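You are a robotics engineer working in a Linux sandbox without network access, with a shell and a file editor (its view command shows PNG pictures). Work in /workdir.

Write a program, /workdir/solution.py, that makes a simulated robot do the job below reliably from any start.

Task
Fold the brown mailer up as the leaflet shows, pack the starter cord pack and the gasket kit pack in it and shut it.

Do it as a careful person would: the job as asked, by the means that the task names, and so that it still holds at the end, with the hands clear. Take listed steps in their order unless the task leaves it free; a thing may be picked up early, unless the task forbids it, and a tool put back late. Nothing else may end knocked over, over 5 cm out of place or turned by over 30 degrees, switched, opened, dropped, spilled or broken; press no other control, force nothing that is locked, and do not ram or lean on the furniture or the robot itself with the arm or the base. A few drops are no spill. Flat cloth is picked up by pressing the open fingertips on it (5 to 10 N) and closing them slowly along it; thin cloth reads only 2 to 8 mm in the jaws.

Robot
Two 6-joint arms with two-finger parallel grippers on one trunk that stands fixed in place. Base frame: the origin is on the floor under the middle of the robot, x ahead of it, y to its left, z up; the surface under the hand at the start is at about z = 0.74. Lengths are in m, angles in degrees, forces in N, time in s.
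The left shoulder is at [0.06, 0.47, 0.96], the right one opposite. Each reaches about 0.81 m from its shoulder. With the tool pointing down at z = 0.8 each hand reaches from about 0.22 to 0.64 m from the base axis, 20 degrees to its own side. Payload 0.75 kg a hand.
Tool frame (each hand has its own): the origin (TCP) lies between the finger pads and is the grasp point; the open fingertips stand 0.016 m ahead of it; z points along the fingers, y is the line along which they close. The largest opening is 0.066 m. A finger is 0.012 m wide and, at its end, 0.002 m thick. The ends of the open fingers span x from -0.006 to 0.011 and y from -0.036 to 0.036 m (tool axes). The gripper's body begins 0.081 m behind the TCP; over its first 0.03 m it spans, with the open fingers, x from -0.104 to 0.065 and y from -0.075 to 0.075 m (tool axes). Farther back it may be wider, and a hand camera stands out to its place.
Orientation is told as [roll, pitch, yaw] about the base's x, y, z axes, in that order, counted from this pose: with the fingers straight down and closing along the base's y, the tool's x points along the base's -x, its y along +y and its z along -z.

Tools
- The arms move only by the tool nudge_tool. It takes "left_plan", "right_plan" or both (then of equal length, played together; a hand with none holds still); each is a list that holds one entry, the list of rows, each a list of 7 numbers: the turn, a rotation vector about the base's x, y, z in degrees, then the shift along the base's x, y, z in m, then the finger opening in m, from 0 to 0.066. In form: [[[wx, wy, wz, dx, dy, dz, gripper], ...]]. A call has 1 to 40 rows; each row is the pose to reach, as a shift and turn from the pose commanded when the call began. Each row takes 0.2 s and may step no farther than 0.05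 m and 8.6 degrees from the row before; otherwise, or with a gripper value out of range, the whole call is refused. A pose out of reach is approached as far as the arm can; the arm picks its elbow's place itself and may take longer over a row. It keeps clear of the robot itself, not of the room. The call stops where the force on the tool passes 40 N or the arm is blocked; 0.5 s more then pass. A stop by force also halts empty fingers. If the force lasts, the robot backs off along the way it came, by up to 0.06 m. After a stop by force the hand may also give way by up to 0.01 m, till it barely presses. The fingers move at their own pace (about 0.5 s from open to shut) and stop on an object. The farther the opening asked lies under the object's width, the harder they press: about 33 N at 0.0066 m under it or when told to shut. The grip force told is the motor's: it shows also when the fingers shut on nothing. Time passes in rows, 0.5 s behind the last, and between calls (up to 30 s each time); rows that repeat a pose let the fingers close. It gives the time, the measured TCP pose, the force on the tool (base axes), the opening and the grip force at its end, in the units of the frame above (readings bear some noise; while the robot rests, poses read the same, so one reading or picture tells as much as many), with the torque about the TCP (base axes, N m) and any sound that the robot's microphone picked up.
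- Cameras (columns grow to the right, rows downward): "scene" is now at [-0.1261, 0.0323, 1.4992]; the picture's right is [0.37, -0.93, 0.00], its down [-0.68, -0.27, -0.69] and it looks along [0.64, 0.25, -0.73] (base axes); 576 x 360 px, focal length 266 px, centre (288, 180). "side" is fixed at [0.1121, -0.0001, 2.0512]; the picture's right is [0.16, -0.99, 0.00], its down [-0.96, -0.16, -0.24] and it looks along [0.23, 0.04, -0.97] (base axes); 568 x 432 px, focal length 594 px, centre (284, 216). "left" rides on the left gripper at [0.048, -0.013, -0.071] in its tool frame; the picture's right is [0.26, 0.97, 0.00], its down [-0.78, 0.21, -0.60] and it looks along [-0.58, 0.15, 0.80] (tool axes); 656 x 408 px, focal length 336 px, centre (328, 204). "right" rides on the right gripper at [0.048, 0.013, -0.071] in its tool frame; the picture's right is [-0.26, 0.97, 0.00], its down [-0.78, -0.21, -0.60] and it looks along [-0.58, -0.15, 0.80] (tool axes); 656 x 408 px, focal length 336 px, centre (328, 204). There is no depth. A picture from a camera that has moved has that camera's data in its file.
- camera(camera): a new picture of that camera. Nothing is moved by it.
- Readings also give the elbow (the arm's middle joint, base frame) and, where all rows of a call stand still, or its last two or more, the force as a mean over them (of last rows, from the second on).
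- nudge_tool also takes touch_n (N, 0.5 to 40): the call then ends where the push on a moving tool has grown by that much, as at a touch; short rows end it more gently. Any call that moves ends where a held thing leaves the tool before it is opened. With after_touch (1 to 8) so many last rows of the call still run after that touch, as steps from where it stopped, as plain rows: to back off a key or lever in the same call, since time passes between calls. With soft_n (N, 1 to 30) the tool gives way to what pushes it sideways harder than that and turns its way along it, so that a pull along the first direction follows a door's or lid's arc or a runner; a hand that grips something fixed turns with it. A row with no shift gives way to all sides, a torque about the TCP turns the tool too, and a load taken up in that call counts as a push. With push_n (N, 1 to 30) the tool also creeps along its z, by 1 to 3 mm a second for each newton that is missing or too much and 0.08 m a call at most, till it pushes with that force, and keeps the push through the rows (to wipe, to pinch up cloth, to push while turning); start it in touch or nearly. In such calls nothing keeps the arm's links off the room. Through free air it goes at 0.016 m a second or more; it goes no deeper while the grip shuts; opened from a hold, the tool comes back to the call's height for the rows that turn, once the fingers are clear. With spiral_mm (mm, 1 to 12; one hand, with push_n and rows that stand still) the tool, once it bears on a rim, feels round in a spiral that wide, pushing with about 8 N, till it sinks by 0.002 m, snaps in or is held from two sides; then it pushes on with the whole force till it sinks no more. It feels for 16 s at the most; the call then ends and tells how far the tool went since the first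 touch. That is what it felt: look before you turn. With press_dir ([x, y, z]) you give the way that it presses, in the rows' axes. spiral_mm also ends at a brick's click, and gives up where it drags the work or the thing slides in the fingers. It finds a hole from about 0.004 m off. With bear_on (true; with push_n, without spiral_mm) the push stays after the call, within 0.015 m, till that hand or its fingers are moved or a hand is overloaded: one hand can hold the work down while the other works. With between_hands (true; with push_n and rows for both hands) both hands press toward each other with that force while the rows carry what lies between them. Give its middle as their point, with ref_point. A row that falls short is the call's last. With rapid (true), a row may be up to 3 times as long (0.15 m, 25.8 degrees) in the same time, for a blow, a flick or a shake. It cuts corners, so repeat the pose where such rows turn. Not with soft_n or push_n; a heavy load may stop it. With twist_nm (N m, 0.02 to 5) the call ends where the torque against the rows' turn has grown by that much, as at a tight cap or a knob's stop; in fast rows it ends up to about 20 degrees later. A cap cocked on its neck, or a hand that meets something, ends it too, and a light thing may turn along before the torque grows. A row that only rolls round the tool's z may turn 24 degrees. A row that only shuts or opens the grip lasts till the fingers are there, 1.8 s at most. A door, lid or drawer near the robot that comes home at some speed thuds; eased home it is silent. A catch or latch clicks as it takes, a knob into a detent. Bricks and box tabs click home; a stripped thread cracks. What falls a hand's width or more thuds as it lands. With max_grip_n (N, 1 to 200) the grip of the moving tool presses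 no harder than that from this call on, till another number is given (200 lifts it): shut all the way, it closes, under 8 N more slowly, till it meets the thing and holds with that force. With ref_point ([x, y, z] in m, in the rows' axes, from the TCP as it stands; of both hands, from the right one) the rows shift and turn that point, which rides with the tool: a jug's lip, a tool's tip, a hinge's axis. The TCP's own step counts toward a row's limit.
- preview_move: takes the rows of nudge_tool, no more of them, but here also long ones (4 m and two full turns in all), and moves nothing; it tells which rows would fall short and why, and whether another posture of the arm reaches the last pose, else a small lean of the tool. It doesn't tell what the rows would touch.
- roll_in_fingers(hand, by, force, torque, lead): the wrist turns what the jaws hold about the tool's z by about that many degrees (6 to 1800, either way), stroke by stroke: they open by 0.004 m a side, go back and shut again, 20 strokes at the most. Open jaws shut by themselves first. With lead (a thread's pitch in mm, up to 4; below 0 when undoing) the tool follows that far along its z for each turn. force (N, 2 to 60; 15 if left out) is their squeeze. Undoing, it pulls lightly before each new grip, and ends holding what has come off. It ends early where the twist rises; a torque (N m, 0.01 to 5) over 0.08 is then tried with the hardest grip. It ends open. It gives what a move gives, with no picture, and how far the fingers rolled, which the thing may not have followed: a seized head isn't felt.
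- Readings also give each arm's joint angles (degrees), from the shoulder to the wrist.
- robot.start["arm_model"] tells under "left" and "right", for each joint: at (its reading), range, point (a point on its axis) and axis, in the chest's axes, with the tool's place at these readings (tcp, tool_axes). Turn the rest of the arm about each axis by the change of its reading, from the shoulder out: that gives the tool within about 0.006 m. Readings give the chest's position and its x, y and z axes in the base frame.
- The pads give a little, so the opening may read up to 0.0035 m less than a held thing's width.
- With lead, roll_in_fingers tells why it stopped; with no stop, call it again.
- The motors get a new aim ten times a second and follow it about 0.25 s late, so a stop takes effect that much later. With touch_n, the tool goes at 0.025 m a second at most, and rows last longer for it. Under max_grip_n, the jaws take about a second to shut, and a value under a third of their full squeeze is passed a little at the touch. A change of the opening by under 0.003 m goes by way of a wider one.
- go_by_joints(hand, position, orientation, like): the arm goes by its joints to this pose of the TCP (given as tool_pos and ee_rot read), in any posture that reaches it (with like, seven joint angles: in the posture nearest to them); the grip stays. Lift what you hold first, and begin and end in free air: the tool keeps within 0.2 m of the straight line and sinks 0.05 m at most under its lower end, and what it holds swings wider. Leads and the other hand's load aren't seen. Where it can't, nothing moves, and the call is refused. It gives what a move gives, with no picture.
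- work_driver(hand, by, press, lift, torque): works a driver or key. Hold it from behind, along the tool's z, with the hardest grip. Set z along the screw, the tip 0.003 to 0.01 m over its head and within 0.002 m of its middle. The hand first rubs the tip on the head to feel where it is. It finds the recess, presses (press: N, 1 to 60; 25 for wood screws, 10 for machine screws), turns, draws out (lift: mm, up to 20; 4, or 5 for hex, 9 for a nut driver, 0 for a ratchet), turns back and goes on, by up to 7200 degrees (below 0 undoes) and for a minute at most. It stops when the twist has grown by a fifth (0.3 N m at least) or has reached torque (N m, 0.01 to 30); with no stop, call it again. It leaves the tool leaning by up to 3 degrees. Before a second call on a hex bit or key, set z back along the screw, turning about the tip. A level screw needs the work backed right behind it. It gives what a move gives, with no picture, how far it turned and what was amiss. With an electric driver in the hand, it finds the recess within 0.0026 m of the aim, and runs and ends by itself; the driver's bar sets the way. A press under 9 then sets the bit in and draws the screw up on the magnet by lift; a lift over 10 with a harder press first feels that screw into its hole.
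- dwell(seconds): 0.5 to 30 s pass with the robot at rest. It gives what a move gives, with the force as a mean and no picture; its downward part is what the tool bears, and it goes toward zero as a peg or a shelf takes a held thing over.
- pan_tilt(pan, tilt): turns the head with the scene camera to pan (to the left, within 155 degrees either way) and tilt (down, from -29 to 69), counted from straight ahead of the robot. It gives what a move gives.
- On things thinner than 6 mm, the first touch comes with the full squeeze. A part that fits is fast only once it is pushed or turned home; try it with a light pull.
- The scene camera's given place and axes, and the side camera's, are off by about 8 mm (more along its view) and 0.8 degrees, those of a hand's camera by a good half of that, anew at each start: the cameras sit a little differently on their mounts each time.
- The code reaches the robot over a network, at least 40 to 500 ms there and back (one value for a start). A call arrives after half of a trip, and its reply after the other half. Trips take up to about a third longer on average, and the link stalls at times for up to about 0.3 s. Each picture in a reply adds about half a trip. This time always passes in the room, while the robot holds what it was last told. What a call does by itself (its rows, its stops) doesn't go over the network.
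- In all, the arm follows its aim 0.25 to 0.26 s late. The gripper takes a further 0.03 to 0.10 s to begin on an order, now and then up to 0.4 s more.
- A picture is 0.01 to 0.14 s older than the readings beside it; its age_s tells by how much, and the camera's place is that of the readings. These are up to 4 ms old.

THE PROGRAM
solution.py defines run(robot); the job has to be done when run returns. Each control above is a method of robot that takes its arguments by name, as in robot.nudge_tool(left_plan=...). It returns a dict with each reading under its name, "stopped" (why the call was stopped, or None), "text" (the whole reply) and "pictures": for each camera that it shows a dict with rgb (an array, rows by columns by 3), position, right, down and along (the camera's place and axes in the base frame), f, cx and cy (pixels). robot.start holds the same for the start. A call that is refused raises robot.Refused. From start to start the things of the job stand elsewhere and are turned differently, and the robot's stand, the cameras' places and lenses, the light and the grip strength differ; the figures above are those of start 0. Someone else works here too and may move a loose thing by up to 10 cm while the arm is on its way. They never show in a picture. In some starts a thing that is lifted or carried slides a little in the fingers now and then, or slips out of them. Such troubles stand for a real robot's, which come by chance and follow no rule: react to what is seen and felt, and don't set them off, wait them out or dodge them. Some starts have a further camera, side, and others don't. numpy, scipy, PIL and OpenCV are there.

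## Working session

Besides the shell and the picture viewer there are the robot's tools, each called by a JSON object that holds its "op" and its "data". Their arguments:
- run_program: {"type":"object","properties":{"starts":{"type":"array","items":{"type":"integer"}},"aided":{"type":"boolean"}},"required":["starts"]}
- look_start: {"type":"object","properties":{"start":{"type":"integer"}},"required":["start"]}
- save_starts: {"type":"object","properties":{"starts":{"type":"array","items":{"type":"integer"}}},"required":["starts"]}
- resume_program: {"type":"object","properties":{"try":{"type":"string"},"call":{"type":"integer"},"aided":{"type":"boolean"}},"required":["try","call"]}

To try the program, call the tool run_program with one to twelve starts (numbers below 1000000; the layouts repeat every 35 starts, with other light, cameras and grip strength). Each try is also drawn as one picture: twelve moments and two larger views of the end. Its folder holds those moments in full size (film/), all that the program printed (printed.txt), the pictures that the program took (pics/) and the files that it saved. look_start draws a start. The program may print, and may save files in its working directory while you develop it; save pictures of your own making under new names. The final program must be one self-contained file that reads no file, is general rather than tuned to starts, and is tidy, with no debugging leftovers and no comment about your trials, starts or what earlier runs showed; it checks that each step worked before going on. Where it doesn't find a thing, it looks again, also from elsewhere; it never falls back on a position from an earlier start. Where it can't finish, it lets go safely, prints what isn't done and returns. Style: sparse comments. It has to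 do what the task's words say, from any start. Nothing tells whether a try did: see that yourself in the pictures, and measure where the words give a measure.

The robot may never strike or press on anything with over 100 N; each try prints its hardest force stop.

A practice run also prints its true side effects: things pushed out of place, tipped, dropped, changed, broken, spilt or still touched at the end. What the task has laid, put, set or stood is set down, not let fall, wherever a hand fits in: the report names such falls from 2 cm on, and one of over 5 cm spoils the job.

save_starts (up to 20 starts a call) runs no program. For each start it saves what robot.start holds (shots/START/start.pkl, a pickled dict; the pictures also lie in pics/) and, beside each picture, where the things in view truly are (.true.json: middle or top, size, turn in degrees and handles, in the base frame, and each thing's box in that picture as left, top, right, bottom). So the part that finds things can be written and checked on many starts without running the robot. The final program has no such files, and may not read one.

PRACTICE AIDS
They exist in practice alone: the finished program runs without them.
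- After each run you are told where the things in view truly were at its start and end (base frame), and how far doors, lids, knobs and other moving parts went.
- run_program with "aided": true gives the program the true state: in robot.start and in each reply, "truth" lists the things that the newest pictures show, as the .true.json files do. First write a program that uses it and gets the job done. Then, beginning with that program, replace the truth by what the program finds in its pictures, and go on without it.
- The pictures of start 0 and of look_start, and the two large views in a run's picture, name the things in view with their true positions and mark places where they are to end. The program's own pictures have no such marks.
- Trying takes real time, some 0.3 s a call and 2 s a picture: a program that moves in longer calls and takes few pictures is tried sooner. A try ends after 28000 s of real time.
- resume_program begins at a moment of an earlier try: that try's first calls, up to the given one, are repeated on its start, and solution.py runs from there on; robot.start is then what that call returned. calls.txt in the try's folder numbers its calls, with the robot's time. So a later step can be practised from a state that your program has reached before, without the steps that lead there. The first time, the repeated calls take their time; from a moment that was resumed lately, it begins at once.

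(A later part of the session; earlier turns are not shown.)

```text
truly, parts that move: brown mailer left front ear turns from 90 (shut) to 0 (open) degrees: -0 at the start, -24.1 to 154.4 on the way, 89.5 at the end; brown mailer left outer wall turns from 90 (shut) to 0 (open) degrees: -0 at the start, -0 to 90.4 on the way, 89.6 at the end; brown mailer left wall top turns from 90 (shut) to 0 (open) degrees: 0 at the start, -1.3 to 87.5 on the way, 79.2 at the end; brown mailer left inner wall turns from 90 (shut) to 0 (open) degrees: 0 at the start, -0.2 to 110.1 on the way, 100 at the end; brown mailer front wall turns from 90 (shut) to 0 (open) degrees: 0 at the start, 0 to 144.4 on the way, 85.6 at the end; brown mailer left back ear turns from 90 (shut) to 0 (open) degrees: 0 at the start, -17.4 to 156 on the way, 89.5 at the end; brown mailer back wall turns from 90 (shut) to 0 (open) degrees: -0 at the start, -0 to 144 on the way, 87.8 at the end; brown mailer right front ear turns from 90 (shut) to 0 (open) degrees: -0 at the start, -17.8 to 151 on the way, 89.5 at the end

start 3523: the program ran to its end; ended at 1030 s after 517 calls; force stops 1, the hardest at 40 N; side effects: none; picture: runs/071_start3523/film.png
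truly, at the start (base frame, m): brown mailer middle [0.366, 0.088, 0.741], turned -110.0 degrees; starter cord pack middle [0.311, 0.389, 0.749], turned -178.0 degrees; brown mailer inside top [0.37, 0.087, 0.743], turned -110.0 degrees; gasket kit pack middle [0.499, -0.178, 0.749], turned 3.0 degrees; brown mailer right outer wall middle [0.322, -0.029, 0.741], turned to -0.0 degrees (shut 90.0, open 0.0); brown mailer right wall top middle [0.31, -0.062, 0.741], turned to 0.0 degrees (shut 90.0, open 0.0); brown mailer right back ear middle [0.407, -0.05, 0.741], turned to 0.0 degrees (shut 90.0, open 0.0); brown mailer right inner wall middle [0.298, -0.094, 0.741], turned to 0.0 degrees (shut 90.0, open 0.0); brown mailer right front ear middle [0.245, 0.011, 0.741], turned to -0.0 degrees (shut 90.0, open 0.0); brown mailer back wall middle [0.449, 0.057, 0.741], turned to -0.0 degrees (shut 90.0, open 0.0); brown mailer right lid wing middle [0.493, -0.072, 0.741], turned to 0.0 degrees (shut 90.0, open 0.0); brown mailer front wall middle [0.284, 0.119, 0.741], turned to 0.0 degrees (shut 90.0, open 0.0); brown mailer lid middle [0.529, 0.027, 0.741], turned to -0.0 degrees (shut 90.0, open 0.0); brown mailer left front ear middle [0.325, 0.226, 0.741], turned to -0.0 degrees (shut 90.0, open 0.0); brown mailer left outer wall middle [0.41, 0.205, 0.741], turned to -0.0 degrees (shut 90.0, open 0.0); brown mailer left wall top middle [0.422, 0.238, 0.741], turned to 0.0 degrees (shut 90.0, open 0.0)
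truly, at the end (base frame, m): brown mailer middle [0.39, 0.007, 0.741], turned -91.0 degrees; starter cord pack middle [0.394, 0.039, 0.752], turned 179.0 degrees; gasket kit pack middle [0.397, -0.025, 0.752], turned -1.0 degrees; brown mailer left wall top middle [0.392, 0.097, 0.805], turned to 80.0 degrees (shut 90.0, open 0.0); brown mailer right wall top middle [0.389, -0.084, 0.805], turned to 80.0 degrees (shut 90.0, open 0.0); brown mailer left front ear middle [0.359, 0.097, 0.773], turned to 89.5 degrees (shut 90.0, open 0.0); brown mailer left outer wall middle [0.392, 0.1, 0.773], turned to 89.6 degrees (shut 90.0, open 0.0); brown mailer left lid wing middle [0.395, 0.089, 0.779], turned to 89.0 degrees (shut 90.0, open 0.0); brown mailer left inner wall middle [0.392, 0.093, 0.775], turned to 99.2 degrees (shut 90.0, open 0.0); brown mailer right outer wall middle [0.389, -0.087, 0.773], turned to 89.6 degrees (shut 90.0, open 0.0); brown mailer right front ear middle [0.355, -0.083, 0.773], turned to 89.5 degrees (shut 90.0, open 0.0); brown mailer right lid wing middle [0.392, -0.076, 0.779], turned to 89.0 degrees (shut 90.0, open 0.0); brown mailer right inner wall middle [0.389, -0.08, 0.775], turned to 99.2 degrees (shut 90.0, open 0.0); brown mailer left back ear middle [0.424, 0.096, 0.772], turned to 89.5 degrees (shut 90.0, open 0.0); brown mailer lid middle [0.393, 0.007, 0.802], turned to 93.1 degrees (shut 90.0, open 0.0); brown mailer front wall middle [0.332, 0.008, 0.773], turned to 86.2 degrees (shut 90.0, open 0.0)
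truly, parts that move: brown mailer right outer wall turns from 90 (shut) to 0 (open) degrees: -0 at the start, -0 to 90.4 on the way, 89.6 at the end; brown mailer right wall top turns from 90 (shut) to 0 (open) degrees: 0 at the start, 0 to 96.8 on the way, 80 at the end; brown mailer right back ear turns from 90 (shut) to 0 (open) degrees: 0 at the start, -25.3 to 153.8 on the way, 89.5 at the end; brown mailer right inner wall turns from 90 (shut) to 0 (open) degrees: 0 at the start, 0 to 110.5 on the way, 99.2 at the end; brown mailer right front ear turns from 90 (shut) to 0 (open) degrees: -0 at the start, -19.8 to 151.3 on the way, 89.5 at the end; brown mailer back wall turns from 90 (shut) to 0 (open) degrees: -0 at the start, -0 to 145.7 on the way, 89.3 at the end; brown mailer right lid wing turns from 90 (shut) to 0 (open) degrees: 0 at the start, 0 to 100.3 on the way, 89 at the end; brown mailer front wall turns from 90 (shut) to 0 (open) degrees: 0 at the start, 0 to 145.2 on the way, 86.2 at the end

start 3528: the program ran to its end; ended at 1102 s after 549 calls; force stops 1, the hardest at 40 N; side effects: none; picture: runs/071_start3528/film.png
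truly, at the start (base frame, m): brown mailer middle [0.333, 0.07, 0.741], turned -90.0 degrees; starter cord pack middle [0.493, 0.505, 0.749], turned -25.0 degrees; brown mailer inside top [0.337, 0.07, 0.743], turned -90.0 degrees; gasket kit pack middle [0.544, -0.233, 0.749], turned 119.0 degrees; brown mailer left inner wall middle [0.334, 0.264, 0.741], turned to 0.0 degrees (shut 90.0, open 0.0); brown mailer left back ear middle [0.42, 0.184, 0.741], turned to 0.0 degrees (shut 90.0, open 0.0); brown mailer right outer wall middle [0.332, -0.055, 0.741], turned to -0.0 degrees (shut 90.0, open 0.0); brown mailer right wall top middle [0.332, -0.09, 0.741], turned to 0.0 degrees (shut 90.0, open 0.0); brown mailer left wall top middle [0.334, 0.23, 0.741], turned to 0.0 degrees (shut 90.0, open 0.0); brown mailer left lid wing middle [0.508, 0.174, 0.741], turned to 0.0 degrees (shut 90.0, open 0.0); brown mailer right back ear middle [0.419, -0.046, 0.741], turned to 0.0 degrees (shut 90.0, open 0.0); brown mailer right inner wall middle [0.332, -0.124, 0.741], turned to 0.0 degrees (shut 90.0, open 0.0); brown mailer left outer wall middle [0.334, 0.195, 0.741], turned to -0.0 degrees (shut 90.0, open 0.0); brown mailer right front ear middle [0.246, -0.045, 0.741], turned to -0.0 degrees (shut 90.0, open 0.0); brown mailer back wall middle [0.421, 0.069, 0.741], turned to -0.0 degrees (shut 90.0, open 0.0); brown mailer right lid wing middle [0.507, -0.036, 0.741], turned to 0.0 degrees (shut 90.0, open 0.0)
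truly, at the end (base frame, m): brown mailer middle [0.397, 0.001, 0.741], turned -90.0 degrees; starter cord pack middle [0.398, 0.033, 0.752], turned -179.0 degrees; brown mailer inside top [0.401, 0.001, 0.743], turned -90.0 degrees; gasket kit pack middle [0.402, -0.031, 0.752], turned -180.0 degrees; brown mailer right wall top middle [0.398, -0.089, 0.805], turned to 79.6 degrees (shut 90.0, open 0.0); brown mailer left wall top middle [0.397, 0.091, 0.805], turned to 80.8 degrees (shut 90.0, open 0.0); brown mailer right front ear middle [0.364, -0.089, 0.773], turned to 89.5 degrees (shut 90.0, open 0.0); brown mailer left front ear middle [0.363, 0.091, 0.773], turned to 89.5 degrees (shut 90.0, open 0.0); brown mailer left outer wall middle [0.397, 0.095, 0.773], turned to 89.6 degrees (shut 90.0, open 0.0); brown mailer right outer wall middle [0.398, -0.092, 0.773], turned to 89.6 degrees (shut 90.0, open 0.0); brown mailer left lid wing middle [0.398, 0.083, 0.779], turned to 89.0 degrees (shut 90.0, open 0.0); brown mailer right lid wing middle [0.399, -0.081, 0.779], turned to 89.0 degrees (shut 90.0, open 0.0); brown mailer right inner wall middle [0.398, -0.085, 0.775], turned to 99.6 degrees (shut 90.0, open 0.0); brown mailer left inner wall middle [0.397, 0.087, 0.775], turned to 98.5 degrees (shut 90.0, open 0.0); brown mailer left back ear middle [0.428, 0.091, 0.771], turned to 89.5 degrees (shut 90.0, open 0.0); brown mailer right back ear middle [0.429, -0.089, 0.771], turned to 89.5 degrees (shut 90.0, open 0.0)
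truly, parts that move: brown mailer left inner wall turns from 90 (shut) to 0 (open) degrees: 0 at the start, 0 to 112.8 on the way, 98.5 at the end; brown mailer left back ear turns from 90 (shut) to 0 (open) degrees: 0 at the start, -21.9 to 154.6 on the way, 89.5 at the end; brown mailer right outer wall turns from 90 (shut) to 0 (open) degrees: -0 at the start, -0 to 90.4 on the way, 89.6 at the end; brown mailer right wall top turns from 90 (shut) to 0 (open) degrees: 0 at the start, -1.1 to 96.9 on the way, 79.6 at the end; brown mailer left wall top turns from 90 (shut) to 0 (open) degrees: 0 at the start, 0 to 97.3 on the way, 80.8 at the end; brown mailer left lid wing turns from 90 (shut) to 0 (open) degrees: 0 at the start, 0 to 100.7 on the way, 89 at the end; brown mailer right back ear turns from 90 (shut) to 0 (open) degrees: 0 at the start, -25.2 to 155.6 on the way, 89.5 at the end; brown mailer right inner wall turns from 90 (shut) to 0 (open) degrees: 0 at the start, -0.1 to 112.5 on the way, 99.6 at the end

start 3516: the program ran to its end; ended at 378 s after 208 calls; force stops 0; side effects: mailer is still touched; picture: runs/071_start3516/film.png
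truly, at the start (base frame, m): brown mailer middle [0.29, 0.015, 0.741], turned -68.0 degrees; starter cord pack middle [0.433, 0.294, 0.749], turned 45.0 degrees; brown mailer inside top [0.293, 0.017, 0.743], turned -68.0 degrees; gasket kit pack middle [0.417, -0.266, 0.749], turned -83.0 degrees; brown mailer right wall top middle [0.349, -0.134, 0.741], turned to 0.0 degrees (shut 90.0, open 0.0); brown mailer right outer wall middle [0.336, -0.101, 0.741], turned to -0.0 degrees (shut 90.0, open 0.0); brown mailer right inner wall middle [0.361, -0.165, 0.741], turned to 0.0 degrees (shut 90.0, open 0.0); brown mailer right front ear middle [0.252, -0.124, 0.741], turned to -0.0 degrees (shut 90.0, open 0.0); brown mailer left back ear middle [0.328, 0.154, 0.741], turned to 0.0 degrees (shut 90.0, open 0.0); brown mailer left outer wall middle [0.244, 0.131, 0.741], turned to -0.0 degrees (shut 90.0, open 0.0); brown mailer left wall top middle [0.231, 0.164, 0.741], turned to 0.0 degrees (shut 90.0, open 0.0); brown mailer right back ear middle [0.413, -0.06, 0.741], turned to 0.0 degrees (shut 90.0, open 0.0); brown mailer left lid wing middle [0.413, 0.177, 0.741], turned to 0.0 degrees (shut 90.0, open 0.0); brown mailer left inner wall middle [0.218, 0.195, 0.741], turned to 0.0 degrees (shut 90.0, open 0.0); brown mailer back wall middle [0.372, 0.048, 0.741], turned to -0.0 degrees (shut 90.0, open 0.0); brown mailer front wall middle [0.208, -0.017, 0.741], turned to 0.0 degrees (shut 90.0, open 0.0)
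truly, at the end (base frame, m): brown mailer middle [0.353, 0.017, 0.741], turned -64.0 degrees; starter cord pack middle [0.435, 0.399, 0.749], turned 0.0 degrees; brown mailer inside top [0.357, 0.019, 0.743], turned -64.0 degrees; gasket kit pack middle [0.526, -0.299, 0.749], turned -1.0 degrees; brown mailer back wall middle [0.432, 0.056, 0.741], turned to 0.0 degrees (shut 90.0, open 0.0); brown mailer right outer wall middle [0.408, -0.095, 0.742], turned to 0.3 degrees (shut 90.0, open 0.0); brown mailer right back ear middle [0.481, -0.049, 0.742], turned to 1.2 degrees (shut 90.0, open 0.0); brown mailer front wall middle [0.3, -0.009, 0.773], turned to 85.7 degrees (shut 90.0, open 0.0); brown mailer right front ear middle [0.349, -0.112, 0.771], turned to -2.6 degrees (shut 90.0, open 0.0); brown mailer right wall top middle [0.423, -0.127, 0.742], turned to 0.0 degrees (shut 90.0, open 0.0); brown mailer lid middle [0.51, 0.093, 0.742], turned to -0.0 degrees (shut 90.0, open 0.0); brown mailer right inner wall middle [0.438, -0.158, 0.742], turned to -0.0 degrees (shut 90.0, open 0.0); brown mailer right lid wing middle [0.556, -0.001, 0.742], turned to 1.2 degrees (shut 90.0, open 0.0); brown mailer left back ear middle [0.382, 0.157, 0.751], turned to 22.7 degrees (shut 90.0, open 0.0); brown mailer left outer wall middle [0.299, 0.13, 0.742], turned to 0.2 degrees (shut 90.0, open 0.0); brown mailer left front ear middle [0.248, 0.093, 0.771], turned to -6.5 degrees (shut 90.0, open 0.0)
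truly, parts that move: brown mailer right wall top turns from 90 (shut) to 0 (open) degrees: 0 at the start, 0 to 0 on the way, 0 at the end; brown mailer right outer wall turns from 90 (shut) to 0 (open) degrees: -0 at the start, -0 to 1.8 on the way, 0.3 at the end; brown mailer right inner wall turns from 90 (shut) to 0 (open) degrees: 0 at the start, 0 to 0 on the way, -0 at the end; brown mailer right front ear turns from 90 (shut) to 0 (open) degrees: -0 at the start, -24.6 to 53 on the way, -2.6 at the end; brown mailer left back ear turns from 90 (shut) to 0 (open) degrees: 0 at the start, 0 to 53 on the way, 22.7 at the end; brown mailer left outer wall turns from 90 (shut) to 0 (open) degrees: -0 at the start, -0 to 0.2 on the way, 0.2 at the end; brown mailer left wall top turns from 90 (shut) to 0 (open) degrees: 0 at the start, 0 to 0 on the way, 0 at the end; brown mailer right back ear turns from 90 (shut) to 0 (open) degrees: 0 at the start, 0 to 1.7 on the way, 1.2 at the end

start 3535: the program ran to its end; ended at 1096 s after 549 calls; force stops 1, the hardest at 40 N; side effects: none; picture: runs/071_start3535/film.png
truly, at the start (base frame, m): brown mailer middle [0.335, -0.009, 0.741], turned -92.0 degrees; starter cord pack middle [0.386, 0.281, 0.749], turned 69.0 degrees; brown mailer inside top [0.339, -0.009, 0.743], turned -92.0 degrees; gasket kit pack middle [0.473, -0.213, 0.749], turned 4.0 degrees; brown mailer left wall top middle [0.34, 0.151, 0.741], turned to 0.0 degrees (shut 90.0, open 0.0); brown mailer left outer wall middle [0.339, 0.116, 0.741], turned to -0.0 degrees (shut 90.0, open 0.0); brown mailer left inner wall middle [0.341, 0.185, 0.741], turned to 0.0 degrees (shut 90.0, open 0.0); brown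 mailer left front ear middle [0.252, 0.109, 0.741], turned to -0.0 degrees (shut 90.0, open 0.0); brown mailer right outer wall middle [0.331, -0.134, 0.741], turned to -0.0 degrees (shut 90.0, open 0.0); brown mailer left back ear middle [0.425, 0.103, 0.741], turned to 0.0 degrees (shut 90.0, open 0.0); brown mailer right wall top middle [0.33, -0.169, 0.741], turned to 0.0 degrees (shut 90.0, open 0.0); brown mailer right inner wall middle [0.329, -0.203, 0.741], turned to 0.0 degrees (shut 90.0, open 0.0); brown mailer right front ear middle [0.245, -0.121, 0.741], turned to -0.0 degrees (shut 90.0, open 0.0); brown mailer right back ear middle [0.418, -0.127, 0.741], turned to 0.0 degrees (shut 90.0, open 0.0); brown mailer front wall middle [0.247, -0.006, 0.741], turned to 0.0 degrees (shut 90.0, open 0.0); brown mailer back wall middle [0.423, -0.012, 0.741], turned to -0.0 degrees (shut 90.0, open 0.0)
truly, at the end (base frame, m): brown mailer middle [0.392, -0.006, 0.741], turned -91.0 degrees; starter cord pack middle [0.395, 0.029, 0.752], turned -2.0 degrees; brown mailer inside top [0.396, -0.006, 0.743], turned -91.0 degrees; gasket kit pack middle [0.398, -0.036, 0.752], turned -2.0 degrees; brown mailer right wall top middle [0.39, -0.096, 0.805], turned to 79.8 degrees (shut 90.0, open 0.0); brown mailer left wall top middle [0.394, 0.085, 0.805], turned to 80.1 degrees (shut 90.0, open 0.0); brown mailer right front ear middle [0.356, -0.095, 0.774], turned to 89.5 degrees (shut 90.0, open 0.0); brown mailer right outer wall middle [0.39, -0.099, 0.773], turned to 89.6 degrees (shut 90.0, open 0.0); brown mailer right lid wing middle [0.394, -0.088, 0.779], turned to 89.0 degrees (shut 90.0, open 0.0); brown mailer right inner wall middle [0.39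, -0.092, 0.775], turned to 99.4 degrees (shut 90.0, open 0.0); brown mailer right back ear middle [0.422, -0.096, 0.772], turned to 89.5 degrees (shut 90.0, open 0.0); brown mailer left front ear middle [0.36, 0.085, 0.774], turned to 89.5 degrees (shut 90.0, open 0.0); brown mailer left outer wall middle [0.394, 0.088, 0.773], turned to 89.6 degrees (shut 90.0, open 0.0); brown mailer left lid wing middle [0.397, 0.077, 0.779], turned to 89.0 degrees (shut 90.0, open 0.0); brown mailer left inner wall middle [0.394, 0.081, 0.775], turned to 99.1 degrees (shut 90.0, open 0.0); brown mailer left back ear middle [0.426, 0.084, 0.772], turned to 89.5 degrees (shut 90.0, open 0.0)
truly, parts that move: brown mailer left wall top turns from 90 (shut) to 0 (open) degrees: 0 at the start, -1.6 to 91.8 on the way, 80.1 at the end; brown mailer left outer wall turns from 90 (shut) to 0 (open) degrees: -0 at the start, -0 to 90.4 on the way, 89.6 at the end; brown mailer left inner wall turns from 90 (shut) to 0 (open) degrees: 0 at the start, -0.4 to 107.9 on the way, 99.1 at the end; brown mailer left front ear turns from 90 (shut) to 0 (open) degrees: -0 at the start, -24.4 to 152.2 on the way, 89.5 at the end; brown mailer right outer wall turns from 90 (shut) to 0 (open) degrees: -0 at the start, -0.2 to 90.4 on the way, 89.6 at the end; brown mailer left back ear turns from 90 (shut) to 0 (open) degrees: 0 at the start, -17.4 to 153.5 on the way, 89.5 at the end; brown mailer right wall top turns from 90 (shut) to 0 (open) degrees: 0 at the start, 0 to 88.5 on the way, 79.8 at the end; brown mailer right inner wall turns from 90 (shut) to 0 (open) degrees: 0 at the start, 0 to 108.7 on the way, 99.4 at the end

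start 3536: the program ran to its end; ended at 1061 s after 554 calls; force stops 1, the hardest at 40 N; side effects: none; picture: runs/071_start3536/film.png
truly, at the start (base frame, m): brown mailer middle [0.288, -0.07, 0.741], turned -105.0 degrees; starter cord pack middle [0.418, 0.347, 0.749], turned -73.0 degrees; brown mailer inside top [0.292, -0.071, 0.743], turned -105.0 degrees; gasket kit pack middle [0.406, -0.336, 0.749], turned -106.0 degrees; brown mailer right lid wing middle [0.43, -0.217, 0.741], turned to 0.0 degrees (shut 90.0, open 0.0); brown mailer left wall top middle [0.329, 0.084, 0.741], turned to 0.0 degrees (shut 90.0, open 0.0); brown mailer left outer wall middle [0.32, 0.051, 0.741], turned to -0.0 degrees (shut 90.0, open 0.0); brown mailer left inner wall middle [0.338, 0.117, 0.741], turned to 0.0 degrees (shut 90.0, open 0.0); brown mailer left back ear middle [0.401, 0.019, 0.741], turned to 0.0 degrees (shut 90.0, open 0.0); brown mailer right back ear middle [0.342, -0.204, 0.741], turned to 0.0 degrees (shut 90.0, open 0.0); brown mailer left front ear middle [0.234, 0.063, 0.741], turned to -0.0 degrees (shut 90.0, open 0.0); brown mailer lid middle [0.457, -0.115, 0.741], turned to -0.0 degrees (shut 90.0, open 0.0); brown mailer tuck flap middle [0.537, -0.136, 0.741], turned to -0.0 degrees (shut 90.0, open 0.0); brown mailer left lid wing middle [0.484, -0.013, 0.741], turned to 0.0 degrees (shut 90.0, open 0.0); brown mailer back wall middle [0.373, -0.093, 0.741], turned to -0.0 degrees (shut 90.0, open 0.0); brown mailer right inner wall middle [0.238, -0.258, 0.741], turned to 0.0 degrees (shut 90.0, open 0.0)
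truly, at the end (base frame, m): brown mailer middle [0.4, -0.001, 0.741], turned -89.0 degrees; starter cord pack middle [0.4, 0.032, 0.752], turned -179.0 degrees; brown mailer inside top [0.404, -0.001, 0.743], turned -89.0 degrees; gasket kit pack middle [0.404, -0.032, 0.752], turned 2.0 degrees; brown mailer left wall top middle [0.398, 0.089, 0.805], turned to 79.5 degrees (shut 90.0, open 0.0); brown mailer right wall top middle [0.402, -0.091, 0.805], turned to 80.0 degrees (shut 90.0, open 0.0); brown mailer right front ear middle [0.368, -0.092, 0.774], turned to 89.5 degrees (shut 90.0, open 0.0); brown mailer left front ear middle [0.364, 0.088, 0.774], turned to 89.5 degrees (shut 90.0, open 0.0); brown mailer left outer wall middle [0.398, 0.093, 0.773], turned to 89.6 degrees (shut 90.0, open 0.0); brown mailer right outer wall middle [0.402, -0.094, 0.773], turned to 89.6 degrees (shut 90.0, open 0.0); brown mailer left lid wing middle [0.402, 0.082, 0.779], turned to 89.0 degrees (shut 90.0, open 0.0); brown mailer left inner wall middle [0.398, 0.086, 0.775], turned to 99.8 degrees (shut 90.0, open 0.0); brown mailer right inner wall middle [0.402, -0.087, 0.775], turned to 99.2 degrees (shut 90.0, open 0.0); brown mailer right lid wing middle [0.406, -0.083, 0.779], turned to 89.0 degrees (shut 90.0, open 0.0); brown mailer left back ear middle [0.43, 0.09, 0.772], turned to 89.5 degrees (shut 90.0, open 0.0); brown mailer right back ear middle [0.435, -0.09, 0.772], turned to 89.5 degrees (shut 90.0, open 0.0)
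truly, parts that move: brown mailer right lid wing turns from 90 (shut) to 0 (open) degrees: 0 at the start, -1.3 to 97 on the way, 89 at the end; brown mailer left wall top turns from 90 (shut) to 0 (open) degrees: 0 at the start, 0 to 88.4 on the way, 79.5 at the end; brown mailer left outer wall turns from 90 (shut) to 0 (open) degrees: -0 at the start, -0 to 90.4 on the way, 89.6 at the end; brown mailer left inner wall turns from 90 (shut) to 0 (open) degrees: 0 at the start, 0 to 111.2 on the way, 99.8 at the end; brown mailer left back ear turns from 90 (shut) to 0 (open) degrees: 0 at the start, -18 to 155.5 on the way, 89.5 at the end; brown mailer right back ear turns from 90 (shut) to 0 (open) degrees: 0 at the start, -21.8 to 154.4 on the way, 89.5 at the end; brown mailer left front ear turns from 90 (shut) to 0 (open) degrees: -0 at the start, -24.5 to 153.5 on the way, 89.5 at the end; brown mailer lid turns from 90 (shut) to 0 (open) degrees: -0 at the start, -0.8 to 94.3 on the way, 94.3 at the end

start 3537: the program ran to its end; ended at 1229 s after 533 calls; force stops 2, the hardest at 40 N; side effects: none; picture: runs/071_start3537/film.png
truly, at the start (base frame, m): brown mailer middle [0.338, 0.032, 0.741], turned -91.0 degrees; starter cord pack middle [0.521, 0.374, 0.749], turned -152.0 degrees; brown mailer inside top [0.342, 0.032, 0.743], turned -91.0 degrees; gasket kit pack middle [0.534, -0.236, 0.749], turned 174.0 degrees; brown mailer left inner wall middle [0.343, 0.226, 0.741], turned to 0.0 degrees (shut 90.0, open 0.0); brown mailer left wall top middle [0.342, 0.191, 0.741], turned to 0.0 degrees (shut 90.0, open 0.0); brown mailer left outer wall middle [0.341, 0.157, 0.741], turned to -0.0 degrees (shut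 90.0, open 0.0); brown mailer left back ear middle [0.427, 0.145, 0.741], turned to 0.0 degrees (shut 90.0, open 0.0); brown mailer left front ear middle [0.254, 0.149, 0.741], turned to -0.0 degrees (shut 90.0, open 0.0); brown mailer left lid wing middle [0.515, 0.133, 0.741], turned to 0.0 degrees (shut 90.0, open 0.0); brown mailer back wall middle [0.426, 0.03, 0.741], turned to -0.0 degrees (shut 90.0, open 0.0); brown mailer front wall middle [0.25, 0.034, 0.741], turned to 0.0 degrees (shut 90.0, open 0.0); brown mailer lid middle [0.513, 0.028, 0.741], turned to -0.0 degrees (shut 90.0, open 0.0); brown mailer tuck flap middle [0.595, 0.026, 0.741], turned to -0.0 degrees (shut 90.0, open 0.0); brown mailer right back ear middle [0.422, -0.085, 0.741], turned to 0.0 degrees (shut 90.0, open 0.0); brown mailer right outer wall middle [0.335, -0.093, 0.741], turned to -0.0 degrees (shut 90.0, open 0.0)
truly, at the end (base frame, m): brown mailer middle [0.387, -0.005, 0.741], turned -92.0 degrees; starter cord pack middle [0.393, 0.029, 0.752], turned 178.0 degrees; brown mailer inside top [0.391, -0.005, 0.743], turned -92.0 degrees; gasket kit pack middle [0.392, -0.038, 0.752], turned 178.0 degrees; brown mailer right wall top middle [0.385, -0.095, 0.805], turned to 80.3 degrees (shut 90.0, open 0.0); brown mailer left wall top middle [0.39, 0.085, 0.805], turned to 80.1 degrees (shut 90.0, open 0.0); brown mailer right outer wall middle [0.384, -0.098, 0.773], turned to 89.6 degrees (shut 90.0, open 0.0); brown mailer right front ear middle [0.351, -0.094, 0.773], turned to 89.5 degrees (shut 90.0, open 0.0); brown mailer left front ear middle [0.357, 0.086, 0.773], turned to 89.5 degrees (shut 90.0, open 0.0); brown mailer left outer wall middle [0.39,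 0.089, 0.773], turned to 89.6 degrees (shut 90.0, open 0.0); brown mailer right lid wing middle [0.388, -0.087, 0.779], turned to 89.0 degrees (shut 90.0, open 0.0); brown mailer right inner wall middle [0.385, -0.091, 0.775], turned to 98.9 degrees (shut 90.0, open 0.0); brown mailer left lid wing middle [0.393, 0.078, 0.779], turned to 89.0 degrees (shut 90.0, open 0.0); brown mailer left inner wall middle [0.39, 0.082, 0.775], turned to 99.2 degrees (shut 90.0, open 0.0); brown mailer right back ear middle [0.416, -0.096, 0.772], turned to 89.5 degrees (shut 90.0, open 0.0); brown mailer left back ear middle [0.422, 0.084, 0.772], turned to 89.5 degrees (shut 90.0, open 0.0)
truly, parts that move: brown mailer left inner wall turns from 90 (shut) to 0 (open) degrees: 0 at the start, -0.3 to 111.4 on the way, 99.2 at the end; brown mailer left wall top turns from 90 (shut) to 0 (open) degrees: 0 at the start, -1.1 to 97.3 on the way, 80.1 at the end; brown mailer left outer wall turns from 90 (shut) to 0 (open) degrees: -0 at the start, -0 to 90.2 on the way, 89.6 at the end; brown mailer left back ear turns from 90 (shut) to 0 (open) degrees: 0 at the start, -21.7 to 154.8 on the way, 89.5 at the end; brown mailer left front ear turns from 90 (shut) to 0 (open) degrees: -0 at the start, -25.9 to 154 on the way, 89.5 at the end; brown mailer left lid wing turns from 90 (shut) to 0 (open) degrees: 0 at the start, 0 to 97.5 on the way, 89 at the end; brown mailer back wall turns from 90 (shut) to 0 (open) degrees: -0 at the start, -0 to 145.6 on the way, 89.1 at the end; brown mailer front wall turns from 90 (shut) to 0 (open) degrees: 0 at the start, 0 to 145.5 on the way, 86.2 at the end

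start 3539: the program ran to its end; ended at 1057 s after 535 calls; force stops 1, the hardest at 40 N; side effects: none; picture: runs/071_start3539/film.png
truly, at the start (base frame, m): brown mailer middle [0.304, -0.021, 0.741], turned -88.0 degrees; starter cord pack middle [0.364, 0.355, 0.749], turned -8.0 degrees; brown mailer inside top [0.308, -0.021, 0.743], turned -88.0 degrees; gasket kit pack middle [0.498, -0.245, 0.749], turned 27.0 degrees; brown mailer right outer wall middle [0.309, -0.146, 0.741], turned to -0.0 degrees (shut 90.0, open 0.0); brown mailer right wall top middle [0.311, -0.181, 0.741], turned to 0.0 degrees (shut 90.0, open 0.0); brown mailer right inner wall middle [0.312, -0.215, 0.741], turned to 0.0 degrees (shut 90.0, open 0.0); brown mailer left outer wall middle [0.299, 0.104, 0.741], turned to -0.0 degrees (shut 90.0, open 0.0); brown mailer left wall top middle [0.297, 0.139, 0.741], turned to 0.0 degrees (shut 90.0, open 0.0); brown mailer right back ear middle [0.396, -0.132, 0.741], turned to 0.0 degrees (shut 90.0, open 0.0); brown mailer left front ear middle [0.213, 0.09, 0.741], turned to -0.0 degrees (shut 90.0, open 0.0); brown mailer left inner wall middle [0.296, 0.173, 0.741], turned to 0.0 degrees (shut 90.0, open 0.0); brown mailer right front ear middle [0.222, -0.14, 0.741], turned to -0.0 degrees (shut 90.0, open 0.0); brown mailer left back ear middle [0.386, 0.097, 0.741], turned to 0.0 degrees (shut 90.0, open 0.0); brown mailer front wall middle [0.217, -0.025, 0.741], turned to 0.0 degrees (shut 90.0, open 0.0); brown mailer back wall middle [0.392, -0.017, 0.741], turned to -0.0 degrees (shut 90.0, open 0.0)
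truly, at the end (base frame, m): brown mailer middle [0.391, 0.007, 0.741], turned -91.0 degrees; starter cord pack middle [0.393, 0.039, 0.752], turned -1.0 degrees; brown mailer inside top [0.395, 0.007, 0.743], turned -91.0 degrees; gasket kit pack middle [0.394, -0.023, 0.752], turned 178.0 degrees; brown mailer left wall top middle [0.393, 0.097, 0.805], turned to 80.1 degrees (shut 90.0, open 0.0); brown mailer right wall top middle [0.389, -0.083, 0.805], turned to 80.0 degrees (shut 90.0, open 0.0); brown mailer left front ear middle [0.36, 0.098, 0.773], turned to 89.5 degrees (shut 90.0, open 0.0); brown mailer left outer wall middle [0.393, 0.1, 0.773], turned to 89.6 degrees (shut 90.0, open 0.0); brown mailer left lid wing middle [0.397, 0.089, 0.779], turned to 89.0 degrees (shut 90.0, open 0.0); brown mailer left inner wall middle [0.393, 0.093, 0.775], turned to 99.1 degrees (shut 90.0, open 0.0); brown mailer left back ear middle [0.425, 0.096, 0.772], turned to 89.5 degrees (shut 90.0, open 0.0); brown mailer right outer wall middle [0.389, -0.087, 0.773], turned to 89.6 degrees (shut 90.0, open 0.0); brown mailer right front ear middle [0.355, -0.083, 0.773], turned to 89.5 degrees (shut 90.0, open 0.0); brown mailer right lid wing middle [0.392, -0.076, 0.779], turned to 89.0 degrees (shut 90.0, open 0.0); brown mailer right inner wall middle [0.389, -0.08, 0.775], turned to 99.3 degrees (shut 90.0, open 0.0); brown mailer lid middle [0.394, 0.007, 0.802], turned to 93.7 degrees (shut 90.0, open 0.0)
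truly, parts that move: brown mailer right outer wall turns from 90 (shut) to 0 (open) degrees: -0 at the start, -0 to 90.4 on the way, 89.6 at the end; brown mailer right wall top turns from 90 (shut) to 0 (open) degrees: 0 at the start, -0.1 to 96.4 on the way, 80 at the end; brown mailer right inner wall turns from 90 (shut) to 0 (open) degrees: 0 at the start, -0.1 to 112.8 on the way, 99.3 at the end; brown mailer left outer wall turns from 90 (shut) to 0 (open) degrees: -0 at the start, -0 to 90.4 on the way, 89.6 at the end; brown mailer left wall top turns from 90 (shut) to 0 (open) degrees: 0 at the start, -0.2 to 94.6 on the way, 80.1 at the end; brown mailer right back ear turns from 90 (shut) to 0 (open) degrees: 0 at the start, -21.6 to 154 on the way, 89.5 at the end; brown mailer left front ear turns from 90 (shut) to 0 (open) degrees: -0 at the start, -20.1 to 152 on the way, 89.5 at the end; brown mailer left inner wall turns from 90 (shut) to 0 (open) degrees: 0 at the start, -0.1 to 111.2 on the way, 99.1 at the end
```

```bash
cd /workdir/dev; ls; wc -l *.py | tail -100 | grep -v ' [et][0-9]*\.py'
```

```text
aid.py
an.py
arm.py
arm_v1.py
b.sh
bot.py
both.sh
build.sh
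cal62_0.pkl
cal62_1.pkl
cal62_10.pkl
cal62_11.pkl
cal62_12.pkl
cal62_15.pkl
cal62_17.pkl
cal62_20.pkl
cal62_31.pkl
cal62_32.pkl
cal62_6.pkl
cal62_8.pkl
cal_2.pkl
cal_4.pkl
data.py
dev.py
dev_v1.py
e1.py
e10.py
e11.py
e12.py
e13.py
e14.py
e15.py
e16.py
e17.py
e18.py
e19.py
e2.py
e20.py
e21.py
e22.py
e23.py
e24.py
e25.py
e26.py
e27.py
e28.py
e29.py
e3.py
e30.py
e31.py
e32.py
e33.py
e34.py
e35.py
e4.py
e5.py
e6.py
e7.py
e8.py
e9.py
ex.py
fake.py
final.py
geo.py
job.py
job_v1.py
job_v2.py
job_v3.py
job_v4.py
job_v5.py
kin.py
lib.py
main.py
main_v1.py
main_v2.py
mock.py
model.py
model_v1.py
obs.py
plan.py
prim.py
resume.txt
see.py
see_v1.py
see_v2.py
sheet.py
srch.py
sum.sh
t1.py
t10.py
t11.py
t12.py
t13.py
t14.py
t15.py
t16.py
t17.py
t18.py
t19.py
t2.py
t20.py
t21.py
t22.py
t23.py
t24.py
t25.py
t26.py
t27.py
t28.py
t29.py
t3.py
t30.py
t31.py
t32.py
t33.py
t34.py
t35.py
t36.py
t37.py
t38.py
t39.py
t4.py
t40.py
t41.py
t42.py
t43.py
t44.py
t45.py
t46.py
t47.py
t48.py
t49.py
t5.py
t50.py
t51.py
t52.py
t53.py
t54.py
t55.py
t56.py
t57.py
t58.py
t59.py
t6.py
t60.py
t61.py
t62.py
t63.py
t64.py
t65.py
t66.py
t67.py
t68.py
t69.py
t7.py
t70.py
t71.py
t72.py
t73.py
t74.py
t75.py
t76.py
t77.py
t78.py
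t8.py
t9.py
track.py
track_a.py
   359 job_v3.py
   466 job_v4.py
   543 job_v5.py
    74 kin.py
     4 lib.py
   144 main.py
    77 main_v1.py
    86 main_v2.py
    56 mock.py
    64 model.py
    81 model_v1.py
    29 obs.py
    68 plan.py
    23 prim.py
   234 see.py
   120 see_v1.py
   212 see_v2.py
    13 sheet.py
    28 srch.py
   153 track.py
   115 track_a.py
  7113 total
```

```bash
cd /workdir; ls keep; ls runs | tail -15; cat runs/071_start3516/out.txt | tail -80
```

```text
dev_066
dev_067
dev_068
068_start3527
068_start3528
068_start3529
069_start3518
070_start3522
071_start3516
071_start3518
071_start3521
071_start3522
071_start3523
071_start3528
071_start3535
071_start3536
071_start3537
071_start3539
== #0 0 find the mailer t=0
#67 moved 0.0003 0.01 l tip (156,244,281) push (-2,2,2) F1 g66 box(9,-4,4)  
#67 calibrated 18/18 [1.9 2.3 3.7] l tip (161,239,280) push (0,0,0) F1 g66 box(2,-2,-0)  
== #67 1 find the packs t=129
#71 OBS search:find_packs (287,16,22) 0.94  
   pack 1 (428,296,45) 
#75 OBS search:find_packs (287,16,22) 0.95  
   pack -1 (416,-263,-82) 
== #75 2 raise the front wall t=141
#75 room 0.008 l tip (161,239,280) push (-0,0,0) F2 g66 box(0,0,0)  
#80 OBS pick:park (287,16,22) 0.95  
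#82 gripped l tip (236,208,7) push (-0,-0,1) F6 g50 box(0,-0,0)  
#85 down l tip (276,302,7) push (-2,1,4) F4 g50 box(0,-0,0)  
#93 OBS review:until (287,16,22) 0.95  
#93 room 0.007 r tip (-56,-309,284) push (-1,-0,-2) F0 g66 box(0,-0,0)  
#98 OBS pick:park (287,17,22) 0.94  
#100 gripped r tip (15,-308,9) push (0,-0,-1) F10 g48 box(0,-0,0)  
#103 down r tip (104,-378,8) push (0,-0,-0) F6 g48 box(0,-0,0)  
#111 OBS review:until (287,16,22) 0.95  
#117 OBS confirm:drag (287,16,22) 0.80  
#129 OBS review:until (331,24,35) 0.96  
#134 OBS confirm:hold (331,23,35) 0.86  
#139 OBS wall:action (331,25,35) 0.94  
#142 pushed r tip (-84,-141,-1) push (0,7,-2) F19 g66 box(0,1,-0)  
#143 lifted r tip (-84,-120,41) push (1,5,-6) F10 g66 box(-0,2,-0) fearR=53 
#147 OBS wall:action (330,26,35) 0.86 fearR=25 
#150 gripped r tip (-90,-106,21) push (3,2,-3) F17 g2 box(0,1,-0) fearR=49 
#155 front r tip (-27,-122,34) push (-1,1,-4) F20 g3 box(8,-8,-1) t2 back=2 fearL=-7 fearR=-24 front=141 
#157 return r tip (-50,-124,32) push (0,-0,1) F16 g2 box(13,-14,-8) t2 back=0 bearR=2 fearR=-4 front=107 outerR=2 
#159 off r tip (-46,-170,69) push (-0,-1,2) F6 g40 box(13,-14,-7) fearR=-3 front=86 
#165 OBS review:until (349,23,28) 0.94 front=87 fearR=-3 
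== #165 3 raise the back wall t=310
#170 OBS confirm:hold (349,23,28) 0.94  
#175 OBS wall:action (348,22,28) 0.94  
#178 pushed l tip (84,138,-0) push (-1,-5,-1) F18 g66 box(-0,-3,-1) outerR=0 
#179 lifted l tip (86,116,41) push (-1,-3,-3) F17 g66 box(-0,-4,-2) bearL=53 
#183 OBS wall:action (350,19,26) 0.92 bearL=24 
Trying again: the left hand can't reach [0.37 0.2  0.82]
#190 OBS review:until (350,19,26) 0.93 back=1 bearL=23 
Trying again: the left hand can't reach [0.37 0.2  0.82]
#193 OBS review:until (350,19,26) 0.94 back=1 bearL=23 
Trying again: the left hand can't reach [0.37 0.2  0.82]
#196 OBS review:until (350,19,26) 0.94 back=1 bearL=23 
Trying again: the left hand can't reach [0.37 0.2  0.82]
#199 OBS review:until (350,19,26) 0.94 back=1 bearL=23 
Trying again: the left hand can't reach [0.37 0.2  0.82]
#202 OBS review:until (350,19,26) 0.94 back=1 bearL=23 
Trying again: the left hand can't reach [0.37 0.2  0.82]
#205 OBS review:until (350,19,26) 0.94 back=1 bearL=23 
Trying again: the left hand can't reach [0.37 0.2  0.82]
#208 OBS review:until (350,19,26) 0.94 back=1 bearL=23 
FAILED until:1543 < raise_wall:1586 < <lambda>:1640 < devrun:1747 Failed('several tries had no effect')
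```

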